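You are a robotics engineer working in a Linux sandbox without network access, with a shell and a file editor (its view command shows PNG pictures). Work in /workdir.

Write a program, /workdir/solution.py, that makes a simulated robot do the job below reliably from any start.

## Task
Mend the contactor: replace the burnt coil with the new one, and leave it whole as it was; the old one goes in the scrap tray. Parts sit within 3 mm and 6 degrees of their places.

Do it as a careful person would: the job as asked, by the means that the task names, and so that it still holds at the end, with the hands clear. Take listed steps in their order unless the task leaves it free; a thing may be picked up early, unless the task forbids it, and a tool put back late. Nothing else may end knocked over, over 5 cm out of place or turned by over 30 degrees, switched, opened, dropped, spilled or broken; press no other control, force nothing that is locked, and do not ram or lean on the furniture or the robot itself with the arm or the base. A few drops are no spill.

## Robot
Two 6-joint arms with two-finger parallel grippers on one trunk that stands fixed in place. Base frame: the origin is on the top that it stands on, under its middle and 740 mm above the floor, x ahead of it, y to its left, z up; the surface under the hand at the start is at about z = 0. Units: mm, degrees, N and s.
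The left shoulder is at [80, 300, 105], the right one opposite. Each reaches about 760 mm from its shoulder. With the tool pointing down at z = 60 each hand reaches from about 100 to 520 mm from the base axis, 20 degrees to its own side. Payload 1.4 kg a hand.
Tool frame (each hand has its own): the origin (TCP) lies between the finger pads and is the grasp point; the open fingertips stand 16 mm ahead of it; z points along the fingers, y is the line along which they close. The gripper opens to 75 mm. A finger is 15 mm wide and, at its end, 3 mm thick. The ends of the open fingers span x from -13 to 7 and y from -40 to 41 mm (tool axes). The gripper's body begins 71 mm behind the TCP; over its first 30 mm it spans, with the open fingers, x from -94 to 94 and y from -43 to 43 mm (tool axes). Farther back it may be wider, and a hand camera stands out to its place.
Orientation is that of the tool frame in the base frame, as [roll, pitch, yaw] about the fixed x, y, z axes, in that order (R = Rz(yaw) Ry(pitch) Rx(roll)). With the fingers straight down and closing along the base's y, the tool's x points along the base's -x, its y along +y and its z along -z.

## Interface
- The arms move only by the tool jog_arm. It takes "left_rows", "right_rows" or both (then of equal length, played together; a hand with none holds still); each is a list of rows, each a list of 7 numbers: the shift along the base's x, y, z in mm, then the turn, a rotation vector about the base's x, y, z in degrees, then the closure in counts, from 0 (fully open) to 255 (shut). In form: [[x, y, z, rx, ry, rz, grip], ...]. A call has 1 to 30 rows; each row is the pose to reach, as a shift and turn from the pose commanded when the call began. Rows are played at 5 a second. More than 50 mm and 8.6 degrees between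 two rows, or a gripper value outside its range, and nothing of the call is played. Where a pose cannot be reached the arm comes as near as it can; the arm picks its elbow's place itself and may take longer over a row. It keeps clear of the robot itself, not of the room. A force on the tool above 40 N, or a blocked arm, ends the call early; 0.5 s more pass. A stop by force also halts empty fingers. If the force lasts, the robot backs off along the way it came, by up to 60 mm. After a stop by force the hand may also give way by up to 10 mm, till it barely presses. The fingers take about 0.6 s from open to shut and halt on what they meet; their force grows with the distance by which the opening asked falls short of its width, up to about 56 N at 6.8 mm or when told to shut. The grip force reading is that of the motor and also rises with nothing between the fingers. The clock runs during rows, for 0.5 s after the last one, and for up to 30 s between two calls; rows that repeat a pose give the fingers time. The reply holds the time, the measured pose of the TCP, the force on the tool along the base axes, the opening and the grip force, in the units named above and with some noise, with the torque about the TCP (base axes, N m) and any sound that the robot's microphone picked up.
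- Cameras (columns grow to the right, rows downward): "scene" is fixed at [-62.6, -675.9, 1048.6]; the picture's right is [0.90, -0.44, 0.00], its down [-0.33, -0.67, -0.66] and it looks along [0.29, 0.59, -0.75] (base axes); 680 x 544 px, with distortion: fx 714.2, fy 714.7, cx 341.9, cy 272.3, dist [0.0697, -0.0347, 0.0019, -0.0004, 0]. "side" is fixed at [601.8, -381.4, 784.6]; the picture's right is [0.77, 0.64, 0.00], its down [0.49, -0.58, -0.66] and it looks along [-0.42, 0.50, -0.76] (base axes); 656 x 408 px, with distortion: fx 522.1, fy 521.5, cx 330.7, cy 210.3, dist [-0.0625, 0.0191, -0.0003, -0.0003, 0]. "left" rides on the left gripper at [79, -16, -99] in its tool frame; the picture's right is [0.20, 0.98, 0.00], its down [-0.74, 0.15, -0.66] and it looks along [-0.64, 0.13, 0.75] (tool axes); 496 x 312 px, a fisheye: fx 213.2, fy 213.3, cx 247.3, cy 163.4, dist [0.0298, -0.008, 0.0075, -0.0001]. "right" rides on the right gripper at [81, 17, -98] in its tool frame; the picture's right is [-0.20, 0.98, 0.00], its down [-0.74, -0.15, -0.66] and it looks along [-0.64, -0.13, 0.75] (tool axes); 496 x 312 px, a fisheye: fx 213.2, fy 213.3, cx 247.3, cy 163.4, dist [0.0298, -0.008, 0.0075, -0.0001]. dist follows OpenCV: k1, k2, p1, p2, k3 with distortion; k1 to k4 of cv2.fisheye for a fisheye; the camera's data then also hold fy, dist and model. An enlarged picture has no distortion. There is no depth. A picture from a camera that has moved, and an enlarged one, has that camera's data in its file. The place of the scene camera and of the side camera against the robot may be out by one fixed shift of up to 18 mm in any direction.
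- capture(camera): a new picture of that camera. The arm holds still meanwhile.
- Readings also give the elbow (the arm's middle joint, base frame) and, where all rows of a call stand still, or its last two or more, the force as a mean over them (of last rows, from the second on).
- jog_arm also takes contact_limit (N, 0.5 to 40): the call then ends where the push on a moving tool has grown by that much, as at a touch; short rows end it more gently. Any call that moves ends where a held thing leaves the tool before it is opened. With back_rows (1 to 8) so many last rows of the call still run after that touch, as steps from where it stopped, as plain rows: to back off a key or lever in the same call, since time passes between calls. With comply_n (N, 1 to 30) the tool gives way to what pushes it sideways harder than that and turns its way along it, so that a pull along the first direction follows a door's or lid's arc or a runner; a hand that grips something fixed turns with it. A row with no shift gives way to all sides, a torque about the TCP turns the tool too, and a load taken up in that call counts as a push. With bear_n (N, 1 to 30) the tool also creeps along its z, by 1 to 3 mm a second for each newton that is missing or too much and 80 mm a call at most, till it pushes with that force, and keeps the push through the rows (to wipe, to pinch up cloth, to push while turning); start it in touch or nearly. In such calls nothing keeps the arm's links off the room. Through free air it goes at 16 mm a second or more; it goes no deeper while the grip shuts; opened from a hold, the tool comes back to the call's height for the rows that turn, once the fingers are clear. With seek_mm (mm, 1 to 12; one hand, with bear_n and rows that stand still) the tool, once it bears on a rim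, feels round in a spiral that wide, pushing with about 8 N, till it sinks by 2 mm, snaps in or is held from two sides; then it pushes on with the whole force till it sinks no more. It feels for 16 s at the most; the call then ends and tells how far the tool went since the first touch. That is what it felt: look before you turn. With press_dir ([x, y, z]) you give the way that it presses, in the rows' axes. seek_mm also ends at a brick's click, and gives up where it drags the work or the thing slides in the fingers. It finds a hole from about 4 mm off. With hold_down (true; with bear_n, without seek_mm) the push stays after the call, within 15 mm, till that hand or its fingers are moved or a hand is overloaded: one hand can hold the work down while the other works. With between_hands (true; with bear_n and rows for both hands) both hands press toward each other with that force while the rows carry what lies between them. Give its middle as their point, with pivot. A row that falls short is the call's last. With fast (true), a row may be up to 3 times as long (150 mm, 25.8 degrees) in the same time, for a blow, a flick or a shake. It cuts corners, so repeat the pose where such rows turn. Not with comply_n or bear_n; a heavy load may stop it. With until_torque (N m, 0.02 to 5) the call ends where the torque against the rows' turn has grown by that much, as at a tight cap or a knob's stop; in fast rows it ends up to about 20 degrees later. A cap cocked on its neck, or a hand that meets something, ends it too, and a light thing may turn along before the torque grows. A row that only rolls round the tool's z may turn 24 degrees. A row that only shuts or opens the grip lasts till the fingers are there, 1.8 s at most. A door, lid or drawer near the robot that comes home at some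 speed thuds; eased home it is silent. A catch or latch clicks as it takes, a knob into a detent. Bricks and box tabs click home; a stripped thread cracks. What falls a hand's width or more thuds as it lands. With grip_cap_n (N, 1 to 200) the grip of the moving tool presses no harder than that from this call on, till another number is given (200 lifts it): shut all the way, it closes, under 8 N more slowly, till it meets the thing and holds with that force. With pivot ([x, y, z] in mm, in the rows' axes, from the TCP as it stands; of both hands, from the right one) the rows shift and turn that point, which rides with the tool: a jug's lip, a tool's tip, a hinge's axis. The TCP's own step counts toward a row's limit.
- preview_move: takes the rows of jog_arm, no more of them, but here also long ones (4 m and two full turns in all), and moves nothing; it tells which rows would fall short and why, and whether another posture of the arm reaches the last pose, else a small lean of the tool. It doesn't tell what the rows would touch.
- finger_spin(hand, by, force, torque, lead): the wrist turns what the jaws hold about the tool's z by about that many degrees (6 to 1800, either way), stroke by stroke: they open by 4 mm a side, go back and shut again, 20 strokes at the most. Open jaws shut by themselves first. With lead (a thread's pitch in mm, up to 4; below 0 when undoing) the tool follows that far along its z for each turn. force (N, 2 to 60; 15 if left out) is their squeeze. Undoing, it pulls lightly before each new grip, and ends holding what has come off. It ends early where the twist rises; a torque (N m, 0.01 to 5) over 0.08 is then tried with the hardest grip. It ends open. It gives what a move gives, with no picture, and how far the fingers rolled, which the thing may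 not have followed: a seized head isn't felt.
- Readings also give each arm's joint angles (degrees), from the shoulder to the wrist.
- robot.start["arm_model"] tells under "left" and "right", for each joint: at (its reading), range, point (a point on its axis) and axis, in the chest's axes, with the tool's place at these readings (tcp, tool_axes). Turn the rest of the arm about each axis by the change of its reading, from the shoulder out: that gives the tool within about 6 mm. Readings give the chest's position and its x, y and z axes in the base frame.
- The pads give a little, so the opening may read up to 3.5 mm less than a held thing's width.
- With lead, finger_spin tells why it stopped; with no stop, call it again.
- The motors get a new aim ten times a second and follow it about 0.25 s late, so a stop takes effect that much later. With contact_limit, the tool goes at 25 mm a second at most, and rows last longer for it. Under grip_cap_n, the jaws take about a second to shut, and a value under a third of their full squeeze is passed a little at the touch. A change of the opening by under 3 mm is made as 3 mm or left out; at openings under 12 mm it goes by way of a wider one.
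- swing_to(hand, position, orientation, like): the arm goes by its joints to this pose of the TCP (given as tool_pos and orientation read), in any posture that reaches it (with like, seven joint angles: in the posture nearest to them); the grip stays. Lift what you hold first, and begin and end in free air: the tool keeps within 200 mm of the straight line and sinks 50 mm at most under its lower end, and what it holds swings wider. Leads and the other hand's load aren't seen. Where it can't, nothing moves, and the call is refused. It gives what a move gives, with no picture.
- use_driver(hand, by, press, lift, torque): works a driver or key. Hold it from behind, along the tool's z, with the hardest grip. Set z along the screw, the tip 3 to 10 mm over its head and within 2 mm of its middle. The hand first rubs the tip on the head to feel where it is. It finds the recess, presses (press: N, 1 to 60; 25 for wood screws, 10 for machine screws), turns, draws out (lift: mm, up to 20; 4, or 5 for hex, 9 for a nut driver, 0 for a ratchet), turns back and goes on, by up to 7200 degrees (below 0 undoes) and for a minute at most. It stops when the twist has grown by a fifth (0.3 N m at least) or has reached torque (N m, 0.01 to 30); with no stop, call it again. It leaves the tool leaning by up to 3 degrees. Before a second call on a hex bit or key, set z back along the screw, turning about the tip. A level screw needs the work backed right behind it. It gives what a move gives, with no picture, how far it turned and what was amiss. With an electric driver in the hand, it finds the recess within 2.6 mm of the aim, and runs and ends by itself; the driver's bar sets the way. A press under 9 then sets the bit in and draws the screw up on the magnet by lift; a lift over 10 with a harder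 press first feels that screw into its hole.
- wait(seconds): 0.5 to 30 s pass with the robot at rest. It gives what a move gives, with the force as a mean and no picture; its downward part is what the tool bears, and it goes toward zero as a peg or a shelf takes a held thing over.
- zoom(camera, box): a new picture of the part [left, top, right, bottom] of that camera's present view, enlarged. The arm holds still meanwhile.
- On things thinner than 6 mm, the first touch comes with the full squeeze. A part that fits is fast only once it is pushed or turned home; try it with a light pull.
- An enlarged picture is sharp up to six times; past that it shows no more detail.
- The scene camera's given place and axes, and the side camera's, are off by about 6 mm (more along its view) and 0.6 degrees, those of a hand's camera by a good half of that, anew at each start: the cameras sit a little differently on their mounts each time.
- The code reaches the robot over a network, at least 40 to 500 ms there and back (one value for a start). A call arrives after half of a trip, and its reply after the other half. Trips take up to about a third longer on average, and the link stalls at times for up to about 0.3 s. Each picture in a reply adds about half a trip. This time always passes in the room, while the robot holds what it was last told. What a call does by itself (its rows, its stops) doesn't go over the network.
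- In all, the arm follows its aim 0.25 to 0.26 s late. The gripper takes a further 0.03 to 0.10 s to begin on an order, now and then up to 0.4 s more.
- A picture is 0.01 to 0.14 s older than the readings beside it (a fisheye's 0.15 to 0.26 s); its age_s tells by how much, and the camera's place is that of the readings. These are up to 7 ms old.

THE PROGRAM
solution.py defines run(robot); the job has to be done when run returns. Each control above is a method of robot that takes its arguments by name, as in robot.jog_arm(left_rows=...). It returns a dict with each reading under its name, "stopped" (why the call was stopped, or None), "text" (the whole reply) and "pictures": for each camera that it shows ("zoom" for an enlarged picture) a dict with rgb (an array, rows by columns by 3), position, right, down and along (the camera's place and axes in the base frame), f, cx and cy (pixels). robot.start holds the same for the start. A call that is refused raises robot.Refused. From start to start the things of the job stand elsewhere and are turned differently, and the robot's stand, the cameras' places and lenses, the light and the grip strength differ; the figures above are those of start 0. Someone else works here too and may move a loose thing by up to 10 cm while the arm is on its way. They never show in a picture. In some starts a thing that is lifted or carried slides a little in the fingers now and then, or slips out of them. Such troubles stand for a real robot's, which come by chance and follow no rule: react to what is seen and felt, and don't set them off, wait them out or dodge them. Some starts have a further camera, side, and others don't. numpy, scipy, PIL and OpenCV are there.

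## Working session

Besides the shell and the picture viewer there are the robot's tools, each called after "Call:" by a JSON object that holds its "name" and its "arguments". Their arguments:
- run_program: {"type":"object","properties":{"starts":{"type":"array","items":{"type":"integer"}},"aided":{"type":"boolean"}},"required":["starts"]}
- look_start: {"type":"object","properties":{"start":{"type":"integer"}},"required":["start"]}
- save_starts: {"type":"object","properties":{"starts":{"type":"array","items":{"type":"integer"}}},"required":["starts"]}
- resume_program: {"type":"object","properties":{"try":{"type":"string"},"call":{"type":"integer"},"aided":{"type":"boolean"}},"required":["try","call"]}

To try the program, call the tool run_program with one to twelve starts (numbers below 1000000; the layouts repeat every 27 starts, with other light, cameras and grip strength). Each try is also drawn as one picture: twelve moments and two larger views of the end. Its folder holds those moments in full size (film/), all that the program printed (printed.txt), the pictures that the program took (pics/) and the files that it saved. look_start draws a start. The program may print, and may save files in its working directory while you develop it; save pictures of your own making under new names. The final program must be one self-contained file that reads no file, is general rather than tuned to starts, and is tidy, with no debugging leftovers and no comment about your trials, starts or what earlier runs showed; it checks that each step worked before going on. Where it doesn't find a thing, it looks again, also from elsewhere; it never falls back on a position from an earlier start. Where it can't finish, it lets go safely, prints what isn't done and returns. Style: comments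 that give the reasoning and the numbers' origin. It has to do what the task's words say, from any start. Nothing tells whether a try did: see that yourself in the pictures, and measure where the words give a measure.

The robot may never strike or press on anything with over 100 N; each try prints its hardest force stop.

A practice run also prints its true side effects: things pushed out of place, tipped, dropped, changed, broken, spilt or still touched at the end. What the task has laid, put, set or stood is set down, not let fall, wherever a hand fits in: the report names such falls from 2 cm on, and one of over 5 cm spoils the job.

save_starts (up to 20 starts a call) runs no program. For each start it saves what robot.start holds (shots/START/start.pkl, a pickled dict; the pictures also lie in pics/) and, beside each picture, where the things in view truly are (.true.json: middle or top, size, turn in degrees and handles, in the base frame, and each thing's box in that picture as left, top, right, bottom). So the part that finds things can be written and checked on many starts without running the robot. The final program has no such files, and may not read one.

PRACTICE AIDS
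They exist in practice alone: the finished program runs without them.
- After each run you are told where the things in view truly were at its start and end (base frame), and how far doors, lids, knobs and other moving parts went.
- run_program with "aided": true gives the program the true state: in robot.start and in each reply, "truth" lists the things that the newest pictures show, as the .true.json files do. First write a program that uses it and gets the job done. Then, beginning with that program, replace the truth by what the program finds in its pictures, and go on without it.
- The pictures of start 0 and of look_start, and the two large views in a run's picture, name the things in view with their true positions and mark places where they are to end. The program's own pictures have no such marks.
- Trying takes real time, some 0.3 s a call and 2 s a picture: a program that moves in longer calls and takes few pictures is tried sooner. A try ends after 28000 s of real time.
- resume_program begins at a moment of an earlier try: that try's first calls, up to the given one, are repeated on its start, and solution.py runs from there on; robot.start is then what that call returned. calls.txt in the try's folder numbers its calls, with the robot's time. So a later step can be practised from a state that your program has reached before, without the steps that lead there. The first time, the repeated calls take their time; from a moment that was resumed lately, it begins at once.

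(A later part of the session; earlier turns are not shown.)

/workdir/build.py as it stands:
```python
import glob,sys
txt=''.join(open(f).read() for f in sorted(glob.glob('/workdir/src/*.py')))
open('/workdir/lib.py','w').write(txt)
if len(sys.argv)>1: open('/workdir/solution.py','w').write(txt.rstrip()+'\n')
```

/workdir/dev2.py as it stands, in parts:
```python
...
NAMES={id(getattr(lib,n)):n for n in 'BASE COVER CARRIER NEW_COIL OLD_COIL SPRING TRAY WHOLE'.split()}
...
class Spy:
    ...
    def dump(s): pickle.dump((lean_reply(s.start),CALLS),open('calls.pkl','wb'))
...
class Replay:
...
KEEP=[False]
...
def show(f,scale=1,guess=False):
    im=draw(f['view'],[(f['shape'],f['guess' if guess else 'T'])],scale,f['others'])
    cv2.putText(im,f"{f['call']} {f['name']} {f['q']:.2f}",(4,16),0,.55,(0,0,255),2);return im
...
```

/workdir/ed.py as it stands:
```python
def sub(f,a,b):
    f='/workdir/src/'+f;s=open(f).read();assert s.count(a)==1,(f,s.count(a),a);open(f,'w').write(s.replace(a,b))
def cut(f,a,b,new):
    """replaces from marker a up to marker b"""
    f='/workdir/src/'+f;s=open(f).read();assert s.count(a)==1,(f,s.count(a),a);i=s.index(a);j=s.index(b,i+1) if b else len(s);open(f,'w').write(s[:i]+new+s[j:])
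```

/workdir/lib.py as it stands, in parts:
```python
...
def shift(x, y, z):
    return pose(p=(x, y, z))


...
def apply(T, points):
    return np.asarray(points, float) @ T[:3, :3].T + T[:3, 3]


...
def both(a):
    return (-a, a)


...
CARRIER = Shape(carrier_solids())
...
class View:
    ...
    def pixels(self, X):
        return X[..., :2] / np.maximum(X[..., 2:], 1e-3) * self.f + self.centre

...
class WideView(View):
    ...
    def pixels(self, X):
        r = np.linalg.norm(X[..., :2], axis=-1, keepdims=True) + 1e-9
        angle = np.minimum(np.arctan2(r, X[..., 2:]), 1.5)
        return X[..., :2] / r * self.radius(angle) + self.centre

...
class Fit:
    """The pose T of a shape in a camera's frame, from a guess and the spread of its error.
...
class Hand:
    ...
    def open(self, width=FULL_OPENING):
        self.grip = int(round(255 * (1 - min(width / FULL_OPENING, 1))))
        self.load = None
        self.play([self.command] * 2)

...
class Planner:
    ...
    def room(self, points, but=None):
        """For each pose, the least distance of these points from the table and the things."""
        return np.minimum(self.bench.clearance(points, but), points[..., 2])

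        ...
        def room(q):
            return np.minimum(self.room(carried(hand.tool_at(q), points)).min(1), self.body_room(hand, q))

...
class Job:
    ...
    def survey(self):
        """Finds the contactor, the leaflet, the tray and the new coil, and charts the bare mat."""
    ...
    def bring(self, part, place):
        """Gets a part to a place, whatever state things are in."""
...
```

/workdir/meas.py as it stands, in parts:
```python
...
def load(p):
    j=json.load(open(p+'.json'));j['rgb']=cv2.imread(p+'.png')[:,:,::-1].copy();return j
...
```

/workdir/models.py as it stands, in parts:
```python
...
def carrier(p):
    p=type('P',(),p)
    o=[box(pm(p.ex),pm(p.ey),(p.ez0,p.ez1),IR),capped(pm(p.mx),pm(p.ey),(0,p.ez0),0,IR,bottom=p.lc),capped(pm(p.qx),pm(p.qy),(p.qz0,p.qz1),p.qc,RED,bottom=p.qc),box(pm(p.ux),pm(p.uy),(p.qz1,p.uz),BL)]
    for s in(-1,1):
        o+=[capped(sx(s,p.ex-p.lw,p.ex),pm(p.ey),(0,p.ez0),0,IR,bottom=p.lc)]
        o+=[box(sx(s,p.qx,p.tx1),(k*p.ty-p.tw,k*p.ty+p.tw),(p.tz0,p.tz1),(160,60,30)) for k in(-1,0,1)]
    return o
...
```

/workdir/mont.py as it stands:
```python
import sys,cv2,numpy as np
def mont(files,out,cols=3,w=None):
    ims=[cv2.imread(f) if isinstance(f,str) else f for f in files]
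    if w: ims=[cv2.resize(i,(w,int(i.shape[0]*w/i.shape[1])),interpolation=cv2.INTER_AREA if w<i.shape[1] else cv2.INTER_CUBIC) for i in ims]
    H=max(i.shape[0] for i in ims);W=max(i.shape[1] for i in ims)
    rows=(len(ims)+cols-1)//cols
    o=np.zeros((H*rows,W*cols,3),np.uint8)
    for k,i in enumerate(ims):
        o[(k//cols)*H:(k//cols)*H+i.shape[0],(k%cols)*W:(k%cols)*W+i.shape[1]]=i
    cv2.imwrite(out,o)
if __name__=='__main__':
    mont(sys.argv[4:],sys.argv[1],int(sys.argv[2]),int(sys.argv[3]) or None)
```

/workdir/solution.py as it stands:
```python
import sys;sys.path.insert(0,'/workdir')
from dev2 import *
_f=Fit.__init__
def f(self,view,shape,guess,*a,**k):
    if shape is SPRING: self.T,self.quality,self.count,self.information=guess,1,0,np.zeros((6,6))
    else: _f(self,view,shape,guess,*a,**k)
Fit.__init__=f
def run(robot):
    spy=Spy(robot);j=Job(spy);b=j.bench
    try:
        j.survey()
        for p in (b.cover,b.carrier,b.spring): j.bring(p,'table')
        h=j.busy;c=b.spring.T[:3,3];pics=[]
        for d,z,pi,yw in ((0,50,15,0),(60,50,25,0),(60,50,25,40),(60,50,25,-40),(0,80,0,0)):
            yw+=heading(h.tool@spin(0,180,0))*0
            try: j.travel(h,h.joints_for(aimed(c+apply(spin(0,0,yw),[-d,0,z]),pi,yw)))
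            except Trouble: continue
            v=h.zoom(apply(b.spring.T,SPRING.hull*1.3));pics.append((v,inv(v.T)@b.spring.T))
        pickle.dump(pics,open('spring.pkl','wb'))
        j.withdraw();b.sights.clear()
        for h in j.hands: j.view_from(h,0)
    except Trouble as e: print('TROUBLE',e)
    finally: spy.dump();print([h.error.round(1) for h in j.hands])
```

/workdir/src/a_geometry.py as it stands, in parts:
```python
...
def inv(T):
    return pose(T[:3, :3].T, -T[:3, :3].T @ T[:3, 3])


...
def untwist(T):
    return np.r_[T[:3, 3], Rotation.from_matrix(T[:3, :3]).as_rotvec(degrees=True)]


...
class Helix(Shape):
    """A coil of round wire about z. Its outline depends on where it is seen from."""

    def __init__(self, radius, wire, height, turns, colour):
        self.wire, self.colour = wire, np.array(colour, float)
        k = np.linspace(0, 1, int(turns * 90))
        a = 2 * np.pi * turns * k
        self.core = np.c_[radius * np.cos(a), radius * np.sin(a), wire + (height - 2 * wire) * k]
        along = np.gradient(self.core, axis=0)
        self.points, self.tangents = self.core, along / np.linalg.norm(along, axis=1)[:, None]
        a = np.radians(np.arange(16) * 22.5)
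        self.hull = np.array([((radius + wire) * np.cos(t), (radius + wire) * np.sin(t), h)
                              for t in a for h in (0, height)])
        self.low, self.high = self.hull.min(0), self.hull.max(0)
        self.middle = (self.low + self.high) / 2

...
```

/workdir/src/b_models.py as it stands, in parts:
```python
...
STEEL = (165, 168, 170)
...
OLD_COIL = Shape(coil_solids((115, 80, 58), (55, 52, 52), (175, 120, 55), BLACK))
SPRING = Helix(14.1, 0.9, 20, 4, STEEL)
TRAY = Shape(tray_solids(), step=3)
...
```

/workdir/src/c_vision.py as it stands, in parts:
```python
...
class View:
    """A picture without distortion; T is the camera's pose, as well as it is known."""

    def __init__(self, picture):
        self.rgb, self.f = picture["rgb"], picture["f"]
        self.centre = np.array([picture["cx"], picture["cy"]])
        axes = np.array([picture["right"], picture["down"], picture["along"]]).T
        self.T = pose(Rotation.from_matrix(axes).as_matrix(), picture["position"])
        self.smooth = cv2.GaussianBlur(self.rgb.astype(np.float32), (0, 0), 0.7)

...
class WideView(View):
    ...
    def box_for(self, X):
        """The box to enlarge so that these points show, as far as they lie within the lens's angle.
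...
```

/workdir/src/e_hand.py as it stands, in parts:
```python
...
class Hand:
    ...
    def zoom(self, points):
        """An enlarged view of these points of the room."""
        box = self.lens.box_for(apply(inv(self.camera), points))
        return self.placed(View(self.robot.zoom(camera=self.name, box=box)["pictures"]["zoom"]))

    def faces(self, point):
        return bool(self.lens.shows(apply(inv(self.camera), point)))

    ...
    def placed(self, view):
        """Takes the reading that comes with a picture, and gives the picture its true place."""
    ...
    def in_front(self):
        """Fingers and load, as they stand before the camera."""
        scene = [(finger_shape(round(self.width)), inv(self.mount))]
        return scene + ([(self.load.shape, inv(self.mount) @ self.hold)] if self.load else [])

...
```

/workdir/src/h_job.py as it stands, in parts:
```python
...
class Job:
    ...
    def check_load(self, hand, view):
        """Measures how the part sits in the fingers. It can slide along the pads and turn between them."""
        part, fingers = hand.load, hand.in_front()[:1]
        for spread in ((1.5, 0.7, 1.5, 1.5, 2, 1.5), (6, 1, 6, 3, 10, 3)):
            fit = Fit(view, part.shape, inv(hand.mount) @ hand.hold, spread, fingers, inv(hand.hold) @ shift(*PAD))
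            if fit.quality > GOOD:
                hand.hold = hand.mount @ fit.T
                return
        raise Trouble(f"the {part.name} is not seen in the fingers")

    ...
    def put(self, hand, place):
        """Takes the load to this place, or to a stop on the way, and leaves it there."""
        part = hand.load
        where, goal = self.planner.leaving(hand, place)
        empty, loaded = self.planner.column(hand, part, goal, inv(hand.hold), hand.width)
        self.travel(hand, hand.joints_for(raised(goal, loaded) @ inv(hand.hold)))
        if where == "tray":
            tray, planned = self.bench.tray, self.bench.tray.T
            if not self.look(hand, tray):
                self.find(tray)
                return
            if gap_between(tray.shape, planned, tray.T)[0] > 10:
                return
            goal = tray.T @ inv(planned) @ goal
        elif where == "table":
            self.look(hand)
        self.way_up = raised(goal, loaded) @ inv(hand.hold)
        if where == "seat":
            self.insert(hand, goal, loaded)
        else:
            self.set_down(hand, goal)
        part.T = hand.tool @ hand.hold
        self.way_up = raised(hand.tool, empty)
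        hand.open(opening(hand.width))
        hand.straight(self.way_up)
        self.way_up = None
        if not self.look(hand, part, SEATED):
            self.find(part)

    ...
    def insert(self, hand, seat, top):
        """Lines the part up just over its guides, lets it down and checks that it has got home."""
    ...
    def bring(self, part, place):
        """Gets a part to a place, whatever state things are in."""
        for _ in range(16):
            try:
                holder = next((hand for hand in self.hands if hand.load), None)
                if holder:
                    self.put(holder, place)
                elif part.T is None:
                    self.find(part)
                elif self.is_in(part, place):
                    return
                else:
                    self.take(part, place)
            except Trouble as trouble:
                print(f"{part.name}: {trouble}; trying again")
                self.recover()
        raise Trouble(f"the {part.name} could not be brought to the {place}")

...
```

```bash
cd /workdir && cat dv.py | head -40; cat > t19.py <<'E'
from dev2 import *
P=pickle.load(open('runs/016_start0/spring.pkl','rb'))
ims=[cv2.resize(v.rgb[:,:,::-1],(420,420)) for v,T in P]
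print([(v.rgb.shape,round(v.f),T[:3,3].round()) for v,T in P])
while len(ims)<6: ims.append(ims[0]*0)
cv2.imwrite('v/a.png',np.vstack([np.hstack(ims[:3]),np.hstack(ims[3:])]))
E
python3 t19.py; grep -n "spring" -A14 runs/016_start0/log.txt | sed -n 1,45p | cut -c1-150
```

```text
from lib import *
from meas import load
from mont import mont
np.set_printoptions(precision=2,suppress=True,linewidth=200)
def draw(view,items,scale=2,others=()):
    im=cv2.resize(view.rgb[:,:,::-1].copy(),None,fx=scale,fy=scale,interpolation=cv2.INTER_CUBIC)
    cols=[(0,255,0),(255,0,255),(0,255,255),(0,0,255),(255,255,0)]
    for k,(shape,T) in enumerate(items):
        e=Edges(view,shape,T,[it for j,it in enumerate(items) if j!=k]+list(others))
        for u,v in e.uv: cv2.circle(im,(int(round((u+.5)*scale-.5)),int(round((v+.5)*scale-.5))),1 if scale>1 else 0,cols[k%5],-1)
    return im
def plot(panels,out='v/p.png',W=1100,H=150,grid=None):
    ims=[]
    for P in panels:
        im=np.full((H,W,3),255,np.uint8);allv=np.concatenate([np.asarray(p,float) for p in P]);lo,hi=np.nanmin(allv),np.nanmax(allv);hi+=1e-6
        for k,p in enumerate(P):
            pts=np.c_[np.linspace(50,W-5,len(p)),H-8-(np.array(p)-lo)/(hi-lo)*(H-16)]
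            pts=pts[~np.isnan(pts).any(1)].astype(np.int32)
            c=[(200,0,0),(0,0,220),(0,150,0),(0,0,0)][k%4]
            cv2.polylines(im,[pts],False,c,1,cv2.LINE_AA)
            for q in pts: cv2.circle(im,tuple(map(int,q)),1,c,-1)
        cv2.putText(im,f'{hi:.2f}',(0,12),0,.4,(0,0,0));cv2.putText(im,f'{lo:.2f}',(0,H-4),0,.4,(0,0,0));im[-1]=128
        ims.append(im)
    cv2.imwrite(out,np.vstack(ims))
[((496, 496, 3), 1371, array([  1., -47., 160.])), ((496, 496, 3), 1850, array([ -8., -28., 206.])), ((496, 496, 3), 1850, array([-10., -24., 207.])), ((496, 496, 3), 1850, array([ -9., -25., 207.])), ((496, 496, 3), 1582, array([ -0., -57., 192.]))]
109:[83] > bring spring table t=129.8
110:[83] > take spring table t=129.8
111-[83]   taking left q=[ 41.  14. 101.  57.  93.  11.] grasp=[ -4.   2.  21.  -3. -10. -30.] w=30
112:[83]   in seat spring True [0. 0. 0. 0. 0. 0.]
113-[83]   route left n=30 top=99
114-[86]     fit BASE q=0.99 n=1320 f=479 d=[-1.  -0.2 -0.4 -0.1  0.1  0. ]
115-[86]     gap 0.00 -0.00
116-[87]   straight l to [315.2  89.5  99.2] short [-1.6  1.   0.7  0.1  0.   0.3] F [ 2.2 -0.6  0.9] w 49.6
117-[88]   straight l to [315.2  89.5  70.2] short [-0.9  1.2 -2.   0.3  0.3  0.1] F [-0.4  0.2  0. ] w 49.6
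118:[88] > steer left     spring  t=140.5
119-[89]     fit BASE q=0.92 n=1239 f=429 d=[-0.3 -0.3  0.1  0.  -0.  -0.1]
120-[89]     gap 1.83 2.97
121-[90]   straight l to [315.2  89.5  69.2] short [-1.1  1.  -1.4  0.3  0.3  0. ] F [ 1.7 -1.3 -0.4] w 49.6
122-[91]     fit BASE q=0.92 n=1243 f=424 d=[-0.2 -0.   0.1 -0.  -0.   0. ]
123-[91]     gap 1.65 1.54
124-[92]   straight l to [315.2  89.5  69.2] short [ 1.3 -1.1  0.2 -0.2 -0.2  0.1] F [-0.9  1.  -1.5] w 49.6
125-[93]     fit BASE q=0.91 n=1258 f=417 d=[ 0.1 -0.2 -0.3  0.  -0.  -0.1]
126-[93]     gap 2.16 -0.27
127-[94]   straight l to [315.2  89.5  69.2] short [-0.8  0.8 -0.   0.3  0.2  0.1] F [-0.4 -0.2 -1.9] w 49.6
128-[95]     fit BASE q=0.92 n=1241 f=422 d=[ 0.3 -0.   0.4 -0.  -0.1  0. ]
129-[95]     gap 1.59 -0.23
130-[96]   shut w 29.1
131-[97]   straight l to [315.7  88.7  75.9] short [ 0.2  0.   1.5 -0.1 -0.  -0. ] F [ 0.4  0.2 -1.6] w 29.1
132-[98]   straight l to [315.7  88.7  93.9] short [ 0.8 -0.2  1.1 -0.1 -0.   0.1] F [ 0.8 -0.1 -0.3] w 29.1
```

View /workdir/v/a.png

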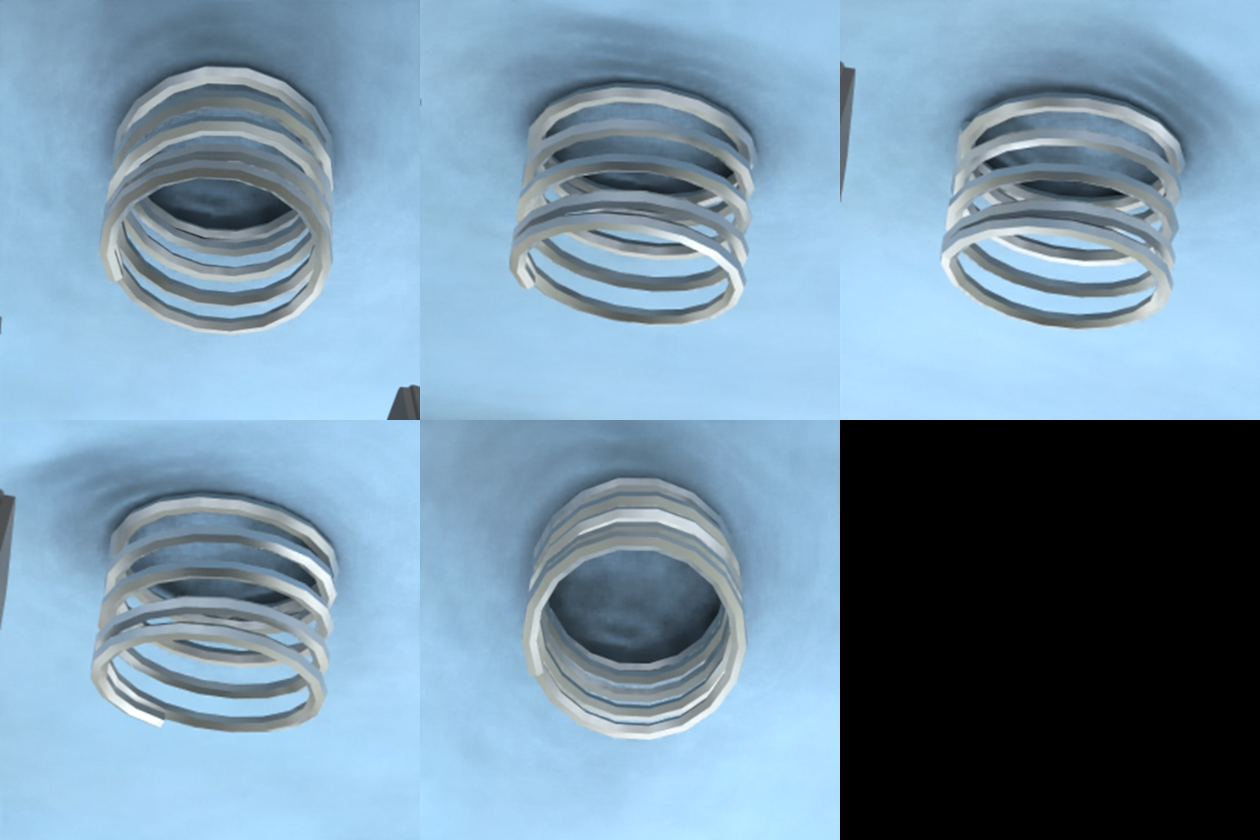

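```bash
cd /workdir && cat > t19.py <<'E'
from dev2 import *
from scipy.optimize import minimize
P=pickle.load(open('runs/016_start0/spring.pkl','rb'))
def segs(R,w,N,a,hand,ph,z0,z1):
    n=int(round(N*16));k=np.arange(n+1)/16;an=np.radians(ph)+hand*2*np.pi*(k-k[-1])
    z=z0+(z1-z0)*np.clip((k-a)/(N-2*a),0,1)
    c=np.array([[(R+dr)*np.cos(an),(R+dr)*np.sin(an),z+dz] for dr in both(w/2) for dz in both(w/2)]).transpose(2,0,1)
    return np.concatenate([c[:-1],c[1:]],1)
S=248
def mask(v,T,p,d=(0,0,0)):
    uv=(v.pixels(apply(T,segs(*p))+np.array(d))+.5)*2-.5;m=np.zeros((992,992),np.uint8)
    for q in uv: cv2.fillConvexPoly(m,cv2.convexHull((q*8).astype(np.int32)),255,cv2.LINE_8,3)
    return cv2.resize(m,(S,S),interpolation=cv2.INTER_AREA)/255
def seen(v):
    c=v.rgb.astype(float);g=(c[...,2]-c[...,0])/(c.sum(2)+30)
    return cv2.resize(np.clip((0.115-g)/0.05,0,1),(S,S),interpolation=cv2.INTER_AREA).astype(np.float32)
M=[seen(v) for v,T in P]
def score(v,T,m,p):
    r=mask(v,T,p).astype(np.float32);c=cv2.matchTemplate(np.pad(m,16),r,cv2.TM_SQDIFF)
    k=np.unravel_index(c.argmin(),c.shape);return c.min(),(k[1]-16,k[0]-16)
res=[]
for hand in (1,-1):
  for a in (0.5,0.75,1):
    for ph in range(0,360,30):
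        p=(14.1,1.8,5,a,hand,ph,.9,19.1)
        res.append((sum(score(v,T,m,p)[0] for (v,T),m in zip(P,M)),p))
res.sort();print(*res[:6],sep='\n')
p0=res[0][1]
D=[np.r_[np.array(score(v,T,m,p0)[1])*2*T[2,3]/v.f,0] for (v,T),m in zip(P,M)]
for N in (4.5,4.75,5,5.25,5.5):
    def f(x):
        p=(x[0],x[1],N,x[2],p0[4],x[3]*20,x[4],x[5])
        return sum(((mask(v,T,p,d+np.r_[x[6+2*i:8+2*i],0])-m)**2).sum() for i,((v,T),m,d) in enumerate(zip(P,M,D)))
    r=minimize(f,np.r_[14.1,1.8,p0[3],p0[5]/20,.9,19.1,np.zeros(10)],method='Powell',options=dict(xtol=.02,ftol=1e-3,direc=np.eye(16)*.2))
    print(N,r.fun,r.x[:6]*[1,1,1,20,1,1])
    if N==5: x=r.x
p=(x[0],x[1],5,x[2],p0[4],x[3]*20,x[4],x[5])
ims=[cv2.resize((np.dstack([m,mask(v,T,p,d+np.r_[x[6+2*i:8+2*i],0]),m])*255).astype(np.uint8),(330,330)) for i,((v,T),m,d) in enumerate(zip(P,M,D))]
cv2.imwrite('v/a.png',np.hstack(ims[:4]))
E
time python3 t19.py
```

```text
(np.float32(10643.109), (14.1, 1.8, 5, 0.75, 1, 270, 0.9, 19.1))
(np.float32(11397.776), (14.1, 1.8, 5, 0.75, 1, 300, 0.9, 19.1))
(np.float32(11578.562), (14.1, 1.8, 5, 0.75, 1, 240, 0.9, 19.1))
(np.float32(12217.285), (14.1, 1.8, 5, 0.5, 1, 270, 0.9, 19.1))
(np.float32(12715.84), (14.1, 1.8, 5, 0.5, 1, 240, 0.9, 19.1))
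(np.float32(12940.146), (14.1, 1.8, 5, 0.75, 1, 210, 0.9, 19.1))
4.5 8206.569671890295 [ 14.09   1.46   0.45 191.82   1.03  18.91]
4.75 6780.628465340949 [ 14.05   1.45   0.59 218.4    1.11  19.  ]
5 6198.434972250464 [ 14.06   1.43   0.68 263.31   1.    19.05]
5.25 6704.188329561295 [ 14.05   1.43   0.82 305.27   1.05  18.96]
5.5 7011.27476634816 [ 14.04   1.4    0.96 353.66   1.03  18.86]
real	0m19.864s
user	0m19.788s
sys	0m0.078s
```

View /workdir/v/a.png

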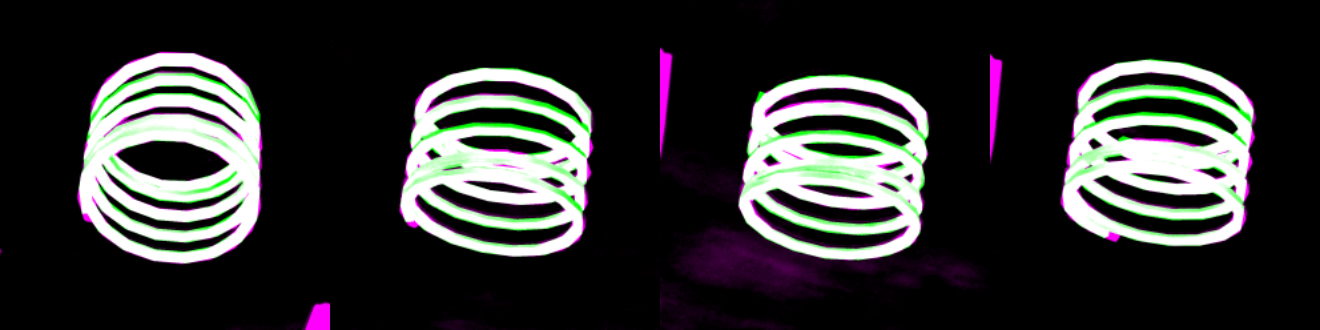

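```bash
cd /workdir && cat > e1.py <<'E'
from ed import *
cut('a_geometry.py','''    """A coil of round wire about z.''','''        along = np.gradient(self.core''','''    """A right-hand spring about z, with flat ends. Its outline depends on where it is seen from."""

    def __init__(self, radius, wire, height, turns, flat, colour):
        self.wire, self.colour = wire, np.array(colour, float)
        k = np.linspace(0, turns, turns * 80)
        rise = np.clip((k - flat) / (turns - 2 * flat), 0, 1)
        self.core = np.c_[radius * np.sin(2 * np.pi * k), -radius * np.cos(2 * np.pi * k), wire + (height - 2 * wire) * rise]
''')
sub('b_models.py','Helix(14.1, 0.9, 20, 4, STEEL)','Helix(13.95, 0.95, 20, 5, 0.7, STEEL)')
E
python3 e1.py && python3 build.py && cat rp.py && cat > t20.py <<'E'
from dev2 import *
P=pickle.load(open('runs/016_start0/spring.pkl','rb'))
for v,T in P:
    f=Fit(v,SPRING,T,[3,3,1,1,1,8]);print(f.quality,f.count,untwist(inv(T)@f.T))
KEEP[0]=True
_f=Fit.__init__
def f(self,view,shape,guess,*a,**k):
    _f(self,view,shape,guess,*a,**k)
    if shape is SPRING:
        print('spring',N[0],round(self.quality,2),self.count,untwist(inv(guess)@self.T))
        self.T,self.quality,self.count,self.information=guess,1,0,np.zeros((6,6))
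Fit.__init__=f
j=Job(Replay('runs/016_start0'));b=j.bench
try:
    j.survey()
    for p in (b.cover,b.carrier,b.spring): j.bring(p,'table')
except End: pass
C=[f for f in FITS if f['name']=='CARRIER'];S=[f for f in FITS if f['name']=='SPRING']
pickle.dump([(f['view'],f['T'],f['others']) for f in C],open('v/carrier.pkl','wb'))
cv2.imwrite('v/a.png',np.vstack([np.hstack([cv2.resize(show(f,2),(640,640)) for f in r]) for r in (C[-2:],[S[1],S[-2]])]))
E
python3 t20.py
```

```text
"""python3 rp.py run calls... : replays a run and draws the best fit of each shape at these calls"""
import sys;from dev2 import *
import dev2
KEEP[0]=True
calls=[int(c) for c in sys.argv[2:]]
rb=Replay(sys.argv[1],max(calls));j=Job(rb)
try: (j.run if hasattr(j,'run') else j.survey)()
except (End,Trouble) as e: print('end',N[0],repr(e))
ims=[]
for c in calls:
    F=[f for f in FITS if f['call']==c]
    for n in dict.fromkeys(f['name'] for f in F): ims.append(show(max((f for f in F if f['name']==n),key=lambda f:f['q'])))
mont(ims,'v/a.png',min(3,len(ims)))
0.6403846153846153 575 [0.16 0.2  0.02 0.08 0.44 3.43]
0.708253358925144 631 [ 2.   -1.19  0.91 -0.11 -0.18 14.1 ]
0.6575875486381323 625 [ 3.02  2.05  0.8   0.23  0.08 -3.  ]
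0.7678571428571429 601 [-0.47 -1.33  0.5  -0.19  0.12 14.8 ]
0.7674418604651163 384 [-1.1   0.84 -1.19  0.5   1.16 -4.24]
spring 86 0.79 499 [-0.2   0.53 -0.25 -0.21  0.46 -0.05]
spring 89 0.68 531 [ 0.01  0.5  -0.24  0.37 -0.41 -0.47]
spring 91 0.68 531 [ 0.08  0.41 -0.34 -0.   -0.37 -0.26]
spring 93 0.7 529 [ 0.42  0.31 -0.59  0.07 -0.57 -0.23]
spring 95 0.67 529 [ 0.1   0.49 -0.31  0.06 -0.43 -0.09]
spring 99 0.64 572 [ 3.37 -1.54 -3.66 -0.3   0.64 -0.02]
spring 101 0.56 315 [ 0.58 -0.31 -1.42 -0.57 -1.34 -0.34]
spring 109 0.74 396 [ 0.14  0.3  -0.43  0.27  0.94 -2.31]
```

View /workdir/v/a.png

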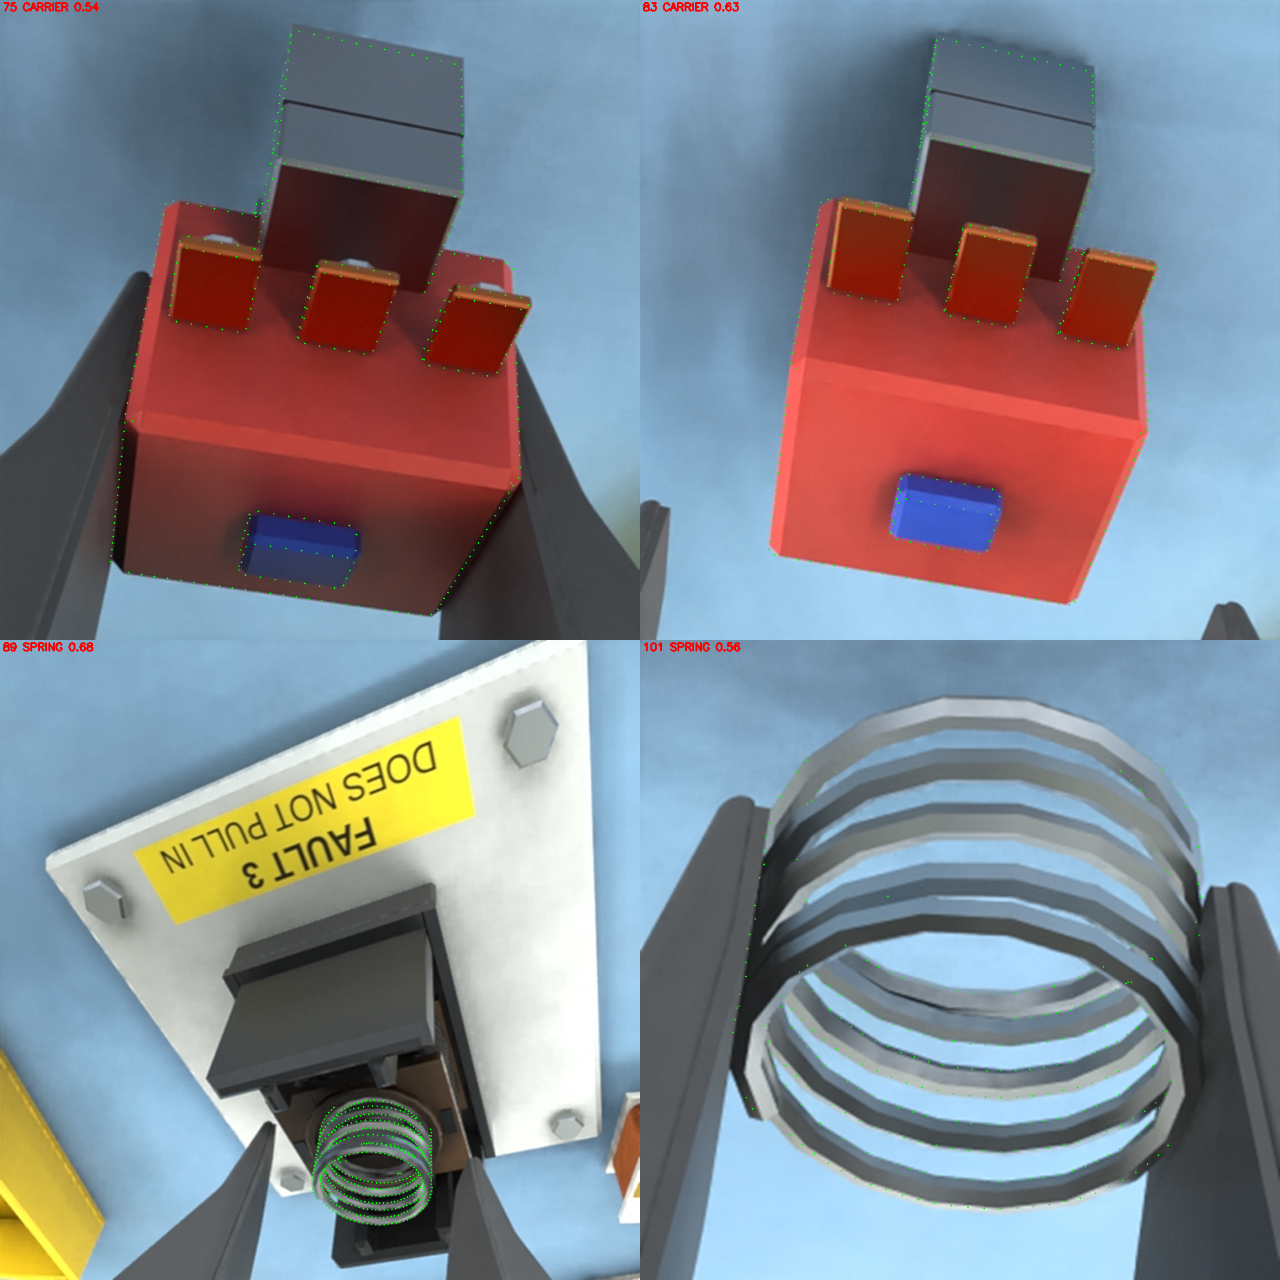

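```bash
cd /workdir && cat > e1.py <<'E'
from ed import *
sub('c_vision.py','''    def __init__(self, picture):
        self.rgb, self.f = picture["rgb"], picture["f"]
        self.centre = np.array([picture["cx"], picture["cy"]])
''','''    def __init__(self, picture, scale=1.0):
        self.rgb, self.f = cv2.resize(picture["rgb"], None, fx=scale, fy=scale, interpolation=cv2.INTER_AREA), scale * picture["f"]
        self.centre = (np.array([picture["cx"], picture["cy"]]) + 0.5) * scale - 0.5
''')
cut('e_hand.py','''        """An enlarged view of these points of the room."""''','''    def faces(''','''        """An enlarged view of these points of the room, no finer than the shapes are known: 4 pixels a mm."""
        X = apply(inv(self.camera), points)
        picture = self.robot.zoom(camera=self.name, box=self.lens.box_for(X))["pictures"]["zoom"]
        return self.placed(View(picture, np.clip(4 * X[:, 2].mean() / picture["f"], 0.3, 1)))

''')
sub('h_job.py','''        part, fingers = hand.load, hand.in_front()[:1]
''','''        part = hand.load
        scene = hand.in_front()[:1] + [(shape, inv(hand.camera) @ T) for shape, T in self.bench.scene()]
''')
sub('h_job.py','spread, fingers, inv(hand.hold)','spread, scene, inv(hand.hold)')
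E
python3 e1.py && python3 build.py && cat > t20.py <<'E'
from dev2 import *
KEEP[0]=True
_f=Fit.__init__
def f(self,view,shape,guess,*a,**k):
    _f(self,view,shape,guess,*a,**k)
    if shape in(SPRING,CARRIER):
        print(NAMES[id(shape)],N[0],round(self.quality,2),self.count,untwist(inv(guess)@self.T))
    if shape is SPRING:
        self.T,self.quality,self.count,self.information=guess,1,0,np.zeros((6,6))
Fit.__init__=f
j=Job(Replay('runs/016_start0'));b=j.bench
try:
    j.survey()
    for p in (b.cover,b.carrier,b.spring): j.bring(p,'table')
except End: pass
S=[f for f in FITS if f['name']=='SPRING']
cv2.imwrite('v/a.png',np.hstack([cv2.resize(show(f,2),(640,640)) for f in S[-3:-1]]))
E
python3 t20.py
```

```text
CARRIER 63 0.76 328 [ 0.23  0.09 -0.46  0.08  0.73  0.2 ]
CARRIER 66 0.73 347 [-0.09  0.16  0.3   0.21 -0.09  0.02]
CARRIER 68 0.73 357 [-0.2  -0.29  0.11 -0.16  0.14 -0.07]
CARRIER 73 0.72 377 [-0.47  0.3  -0.04  0.12  0.36  0.31]
CARRIER 75 0.66 376 [ 0.54 -0.02 -0.13  0.   -0.42 -0.55]
CARRIER 83 0.77 345 [ 0.41 -1.14  0.2  -0.23 -0.63  0.22]
SPRING 86 0.8 499 [-0.19  0.52 -0.25 -0.24  0.45 -0.05]
SPRING 89 0.68 532 [ 0.01  0.5  -0.23  0.38 -0.43 -0.42]
SPRING 91 0.68 531 [ 0.13  0.4  -0.39 -0.04 -0.38 -0.22]
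SPRING 93 0.7 529 [ 0.4   0.32 -0.58  0.1  -0.56 -0.24]
SPRING 95 0.67 529 [ 0.1   0.48 -0.31  0.06 -0.43 -0.09]
SPRING 99 0.75 567 [ 0.11 -0.19 -1.09  0.3  -0.2   0.04]
SPRING 101 0.89 574 [ 0.75 -0.42 -1.55  0.23 -0.5   0.25]
SPRING 109 0.88 551 [ 0.78  0.07 -1.38  0.43  0.75  1.1 ]
```

View /workdir/v/a.png

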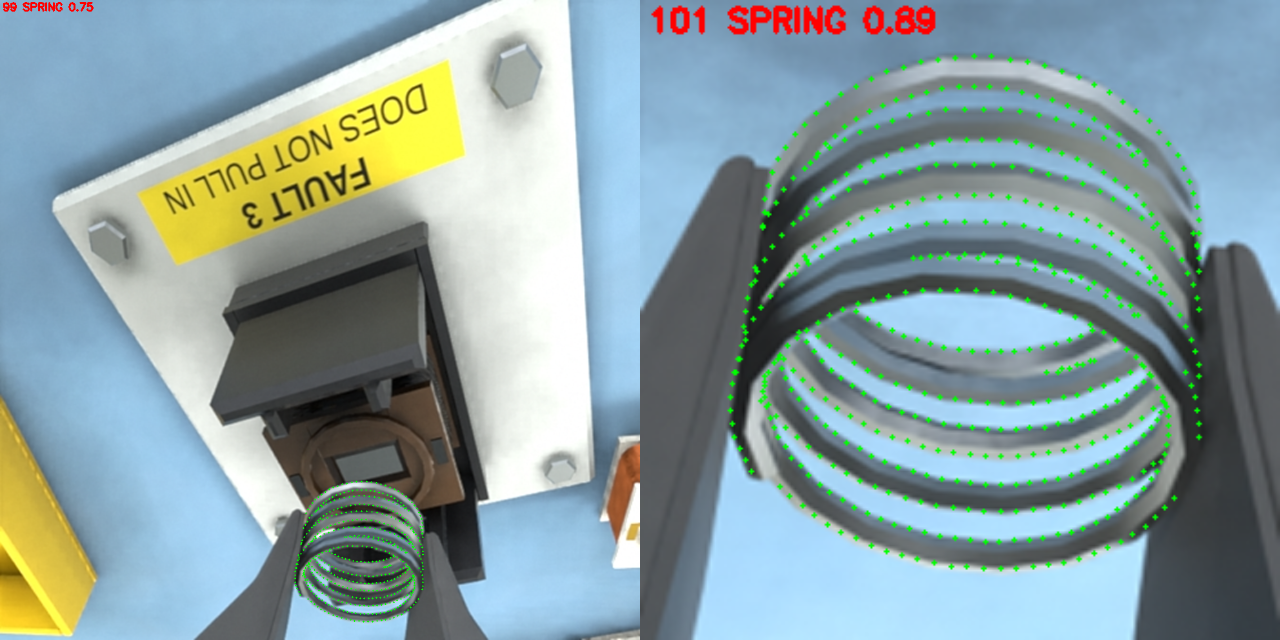

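```bash
cd /workdir && cat >> t20.py <<'E'
Fit.__init__=_f
for R in (13.7,13.8,13.9,14.0):
    sp=Helix(R,.95,20,5,.7,STEEL);print(R)
    for s in S[:-1]:
        f=Fit(s['view'],sp,s['guess'],[3,3,3,.5,.5,2],s['others'],shift(0,0,10));print('  ',s['call'],round(f.quality,2),untwist(inv(s['guess'])@f.T)[:3],end='')
    print()
print(inv(S[2]['guess'])[:3,3])
E
python3 t20.py | tail -9
```

```text
13.7
   86 0.79 [-1.39  1.06  1.37]   89 0.7 [-1.22  0.95  1.02]   91 0.7 [-1.12  0.9   0.88]   93 0.7 [-1.    0.89  0.78]   95 0.66 [-1.25  1.    1.  ]   99 0.74 [-0.89  0.14 -0.07]   101 0.88 [-0.31 -0.02 -0.46]
13.8
   86 0.79 [-0.89  0.87  0.7 ]   89 0.7 [-0.71  0.75  0.49]   91 0.7 [-0.71  0.73  0.45]   93 0.69 [-0.48  0.68  0.27]   95 0.67 [-0.74  0.8   0.49]   99 0.74 [-0.45 -0.04 -0.52]   101 0.88 [ 0.11 -0.19 -0.9 ]
13.9
   86 0.78 [-0.38  0.66  0.04]   89 0.69 [-0.08  0.51 -0.13]   91 0.68 [-0.2   0.53 -0.06]   93 0.68 [ 0.06  0.44 -0.27]   95 0.67 [-0.21  0.6  -0.02]   99 0.75 [-0.11 -0.13 -0.87]   101 0.89 [ 0.54 -0.35 -1.34]
14.0
   86 0.79 [ 0.12  0.44 -0.61]   89 0.68 [ 0.18  0.4  -0.43]   91 0.67 [ 0.15  0.37 -0.45]   93 0.69 [ 0.42  0.29 -0.65]   95 0.66 [ 0.24  0.41 -0.48]   99 0.75 [ 0.3  -0.29 -1.29]   101 0.89 [ 0.96 -0.51 -1.77]
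[-97.24  39.03 107.61]
```

```bash
cd /workdir && cat > e1.py <<'E'
from ed import *
sub('b_models.py','Helix(13.95,','Helix(13.8,')
E
python3 e1.py && python3 build.py && cat > v/devsol.py <<'E'
import sys;sys.path.insert(0,'/workdir')
from dev2 import *
def run(robot):
    spy=Spy(robot)
    try: Job(spy).run()
    except Trouble as e: print('TROUBLE',e)
    finally: spy.dump()
E
cp v/devsol.py solution.py; sed -i 's/for _ in range(16):/for _ in range(6):/' src/h_job.py; python3 build.py
```

```text
(no output)
```

Call:
{"name": "run_program", "arguments": {"starts": [0]}}

```text
start 0: the program ran to its end; ended at 283 s after 183 calls; force stops 0; side effects: none; picture: runs/017_start0/film.png
truly, at the start (base frame, mm): new coil middle [371.0, 173.0, 16.0], turned 78.0 degrees; contactor cover middle [300.0, 80.0, 69.0], turned -90.0 degrees; scrap tray top [285.0, -127.0, 3.0], turned -109.0 degrees; scrap tray middle [285.0, -127.0, 18.0], turned -109.0 degrees; leaflet middle [567.0, 107.0, 133.0], turned -88.0 degrees; green coil middle [150.0, -380.0, 25.0], turned 9.0 degrees
truly, at the end (base frame, mm): new coil middle [353.0, 186.0, 16.0], turned 99.0 degrees; return spring middle [333.0, 305.0, 10.0], turned -89.0 degrees; contact carrier middle [128.0, -76.0, 25.0], turned -179.0 degrees; contactor cover middle [331.0, 469.0, 45.0], turned -60.0 degrees; burnt coil middle [284.0, -131.0, 20.0], turned -154.0 degrees; scrap tray top [285.0, -127.0, 3.0], turned -109.0 degrees; green coil middle [150.0, -380.0, 25.0], turned 9.0 degrees; scrap tray middle [285.0, -127.0, 18.0], turned -109.0 degrees; leaflet middle [567.0, 107.0, 133.0], turned -88.0 degrees
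new coil: stopped in row 8 (left hand): the held thing left the tool; the commanded pose is now the measured one; trying again
new coil: stopped in row 7 (left hand): the held thing left the tool; the commanded pose is now the measured one; trying again
TROUBLE the new coil could not be brought to the seat
```

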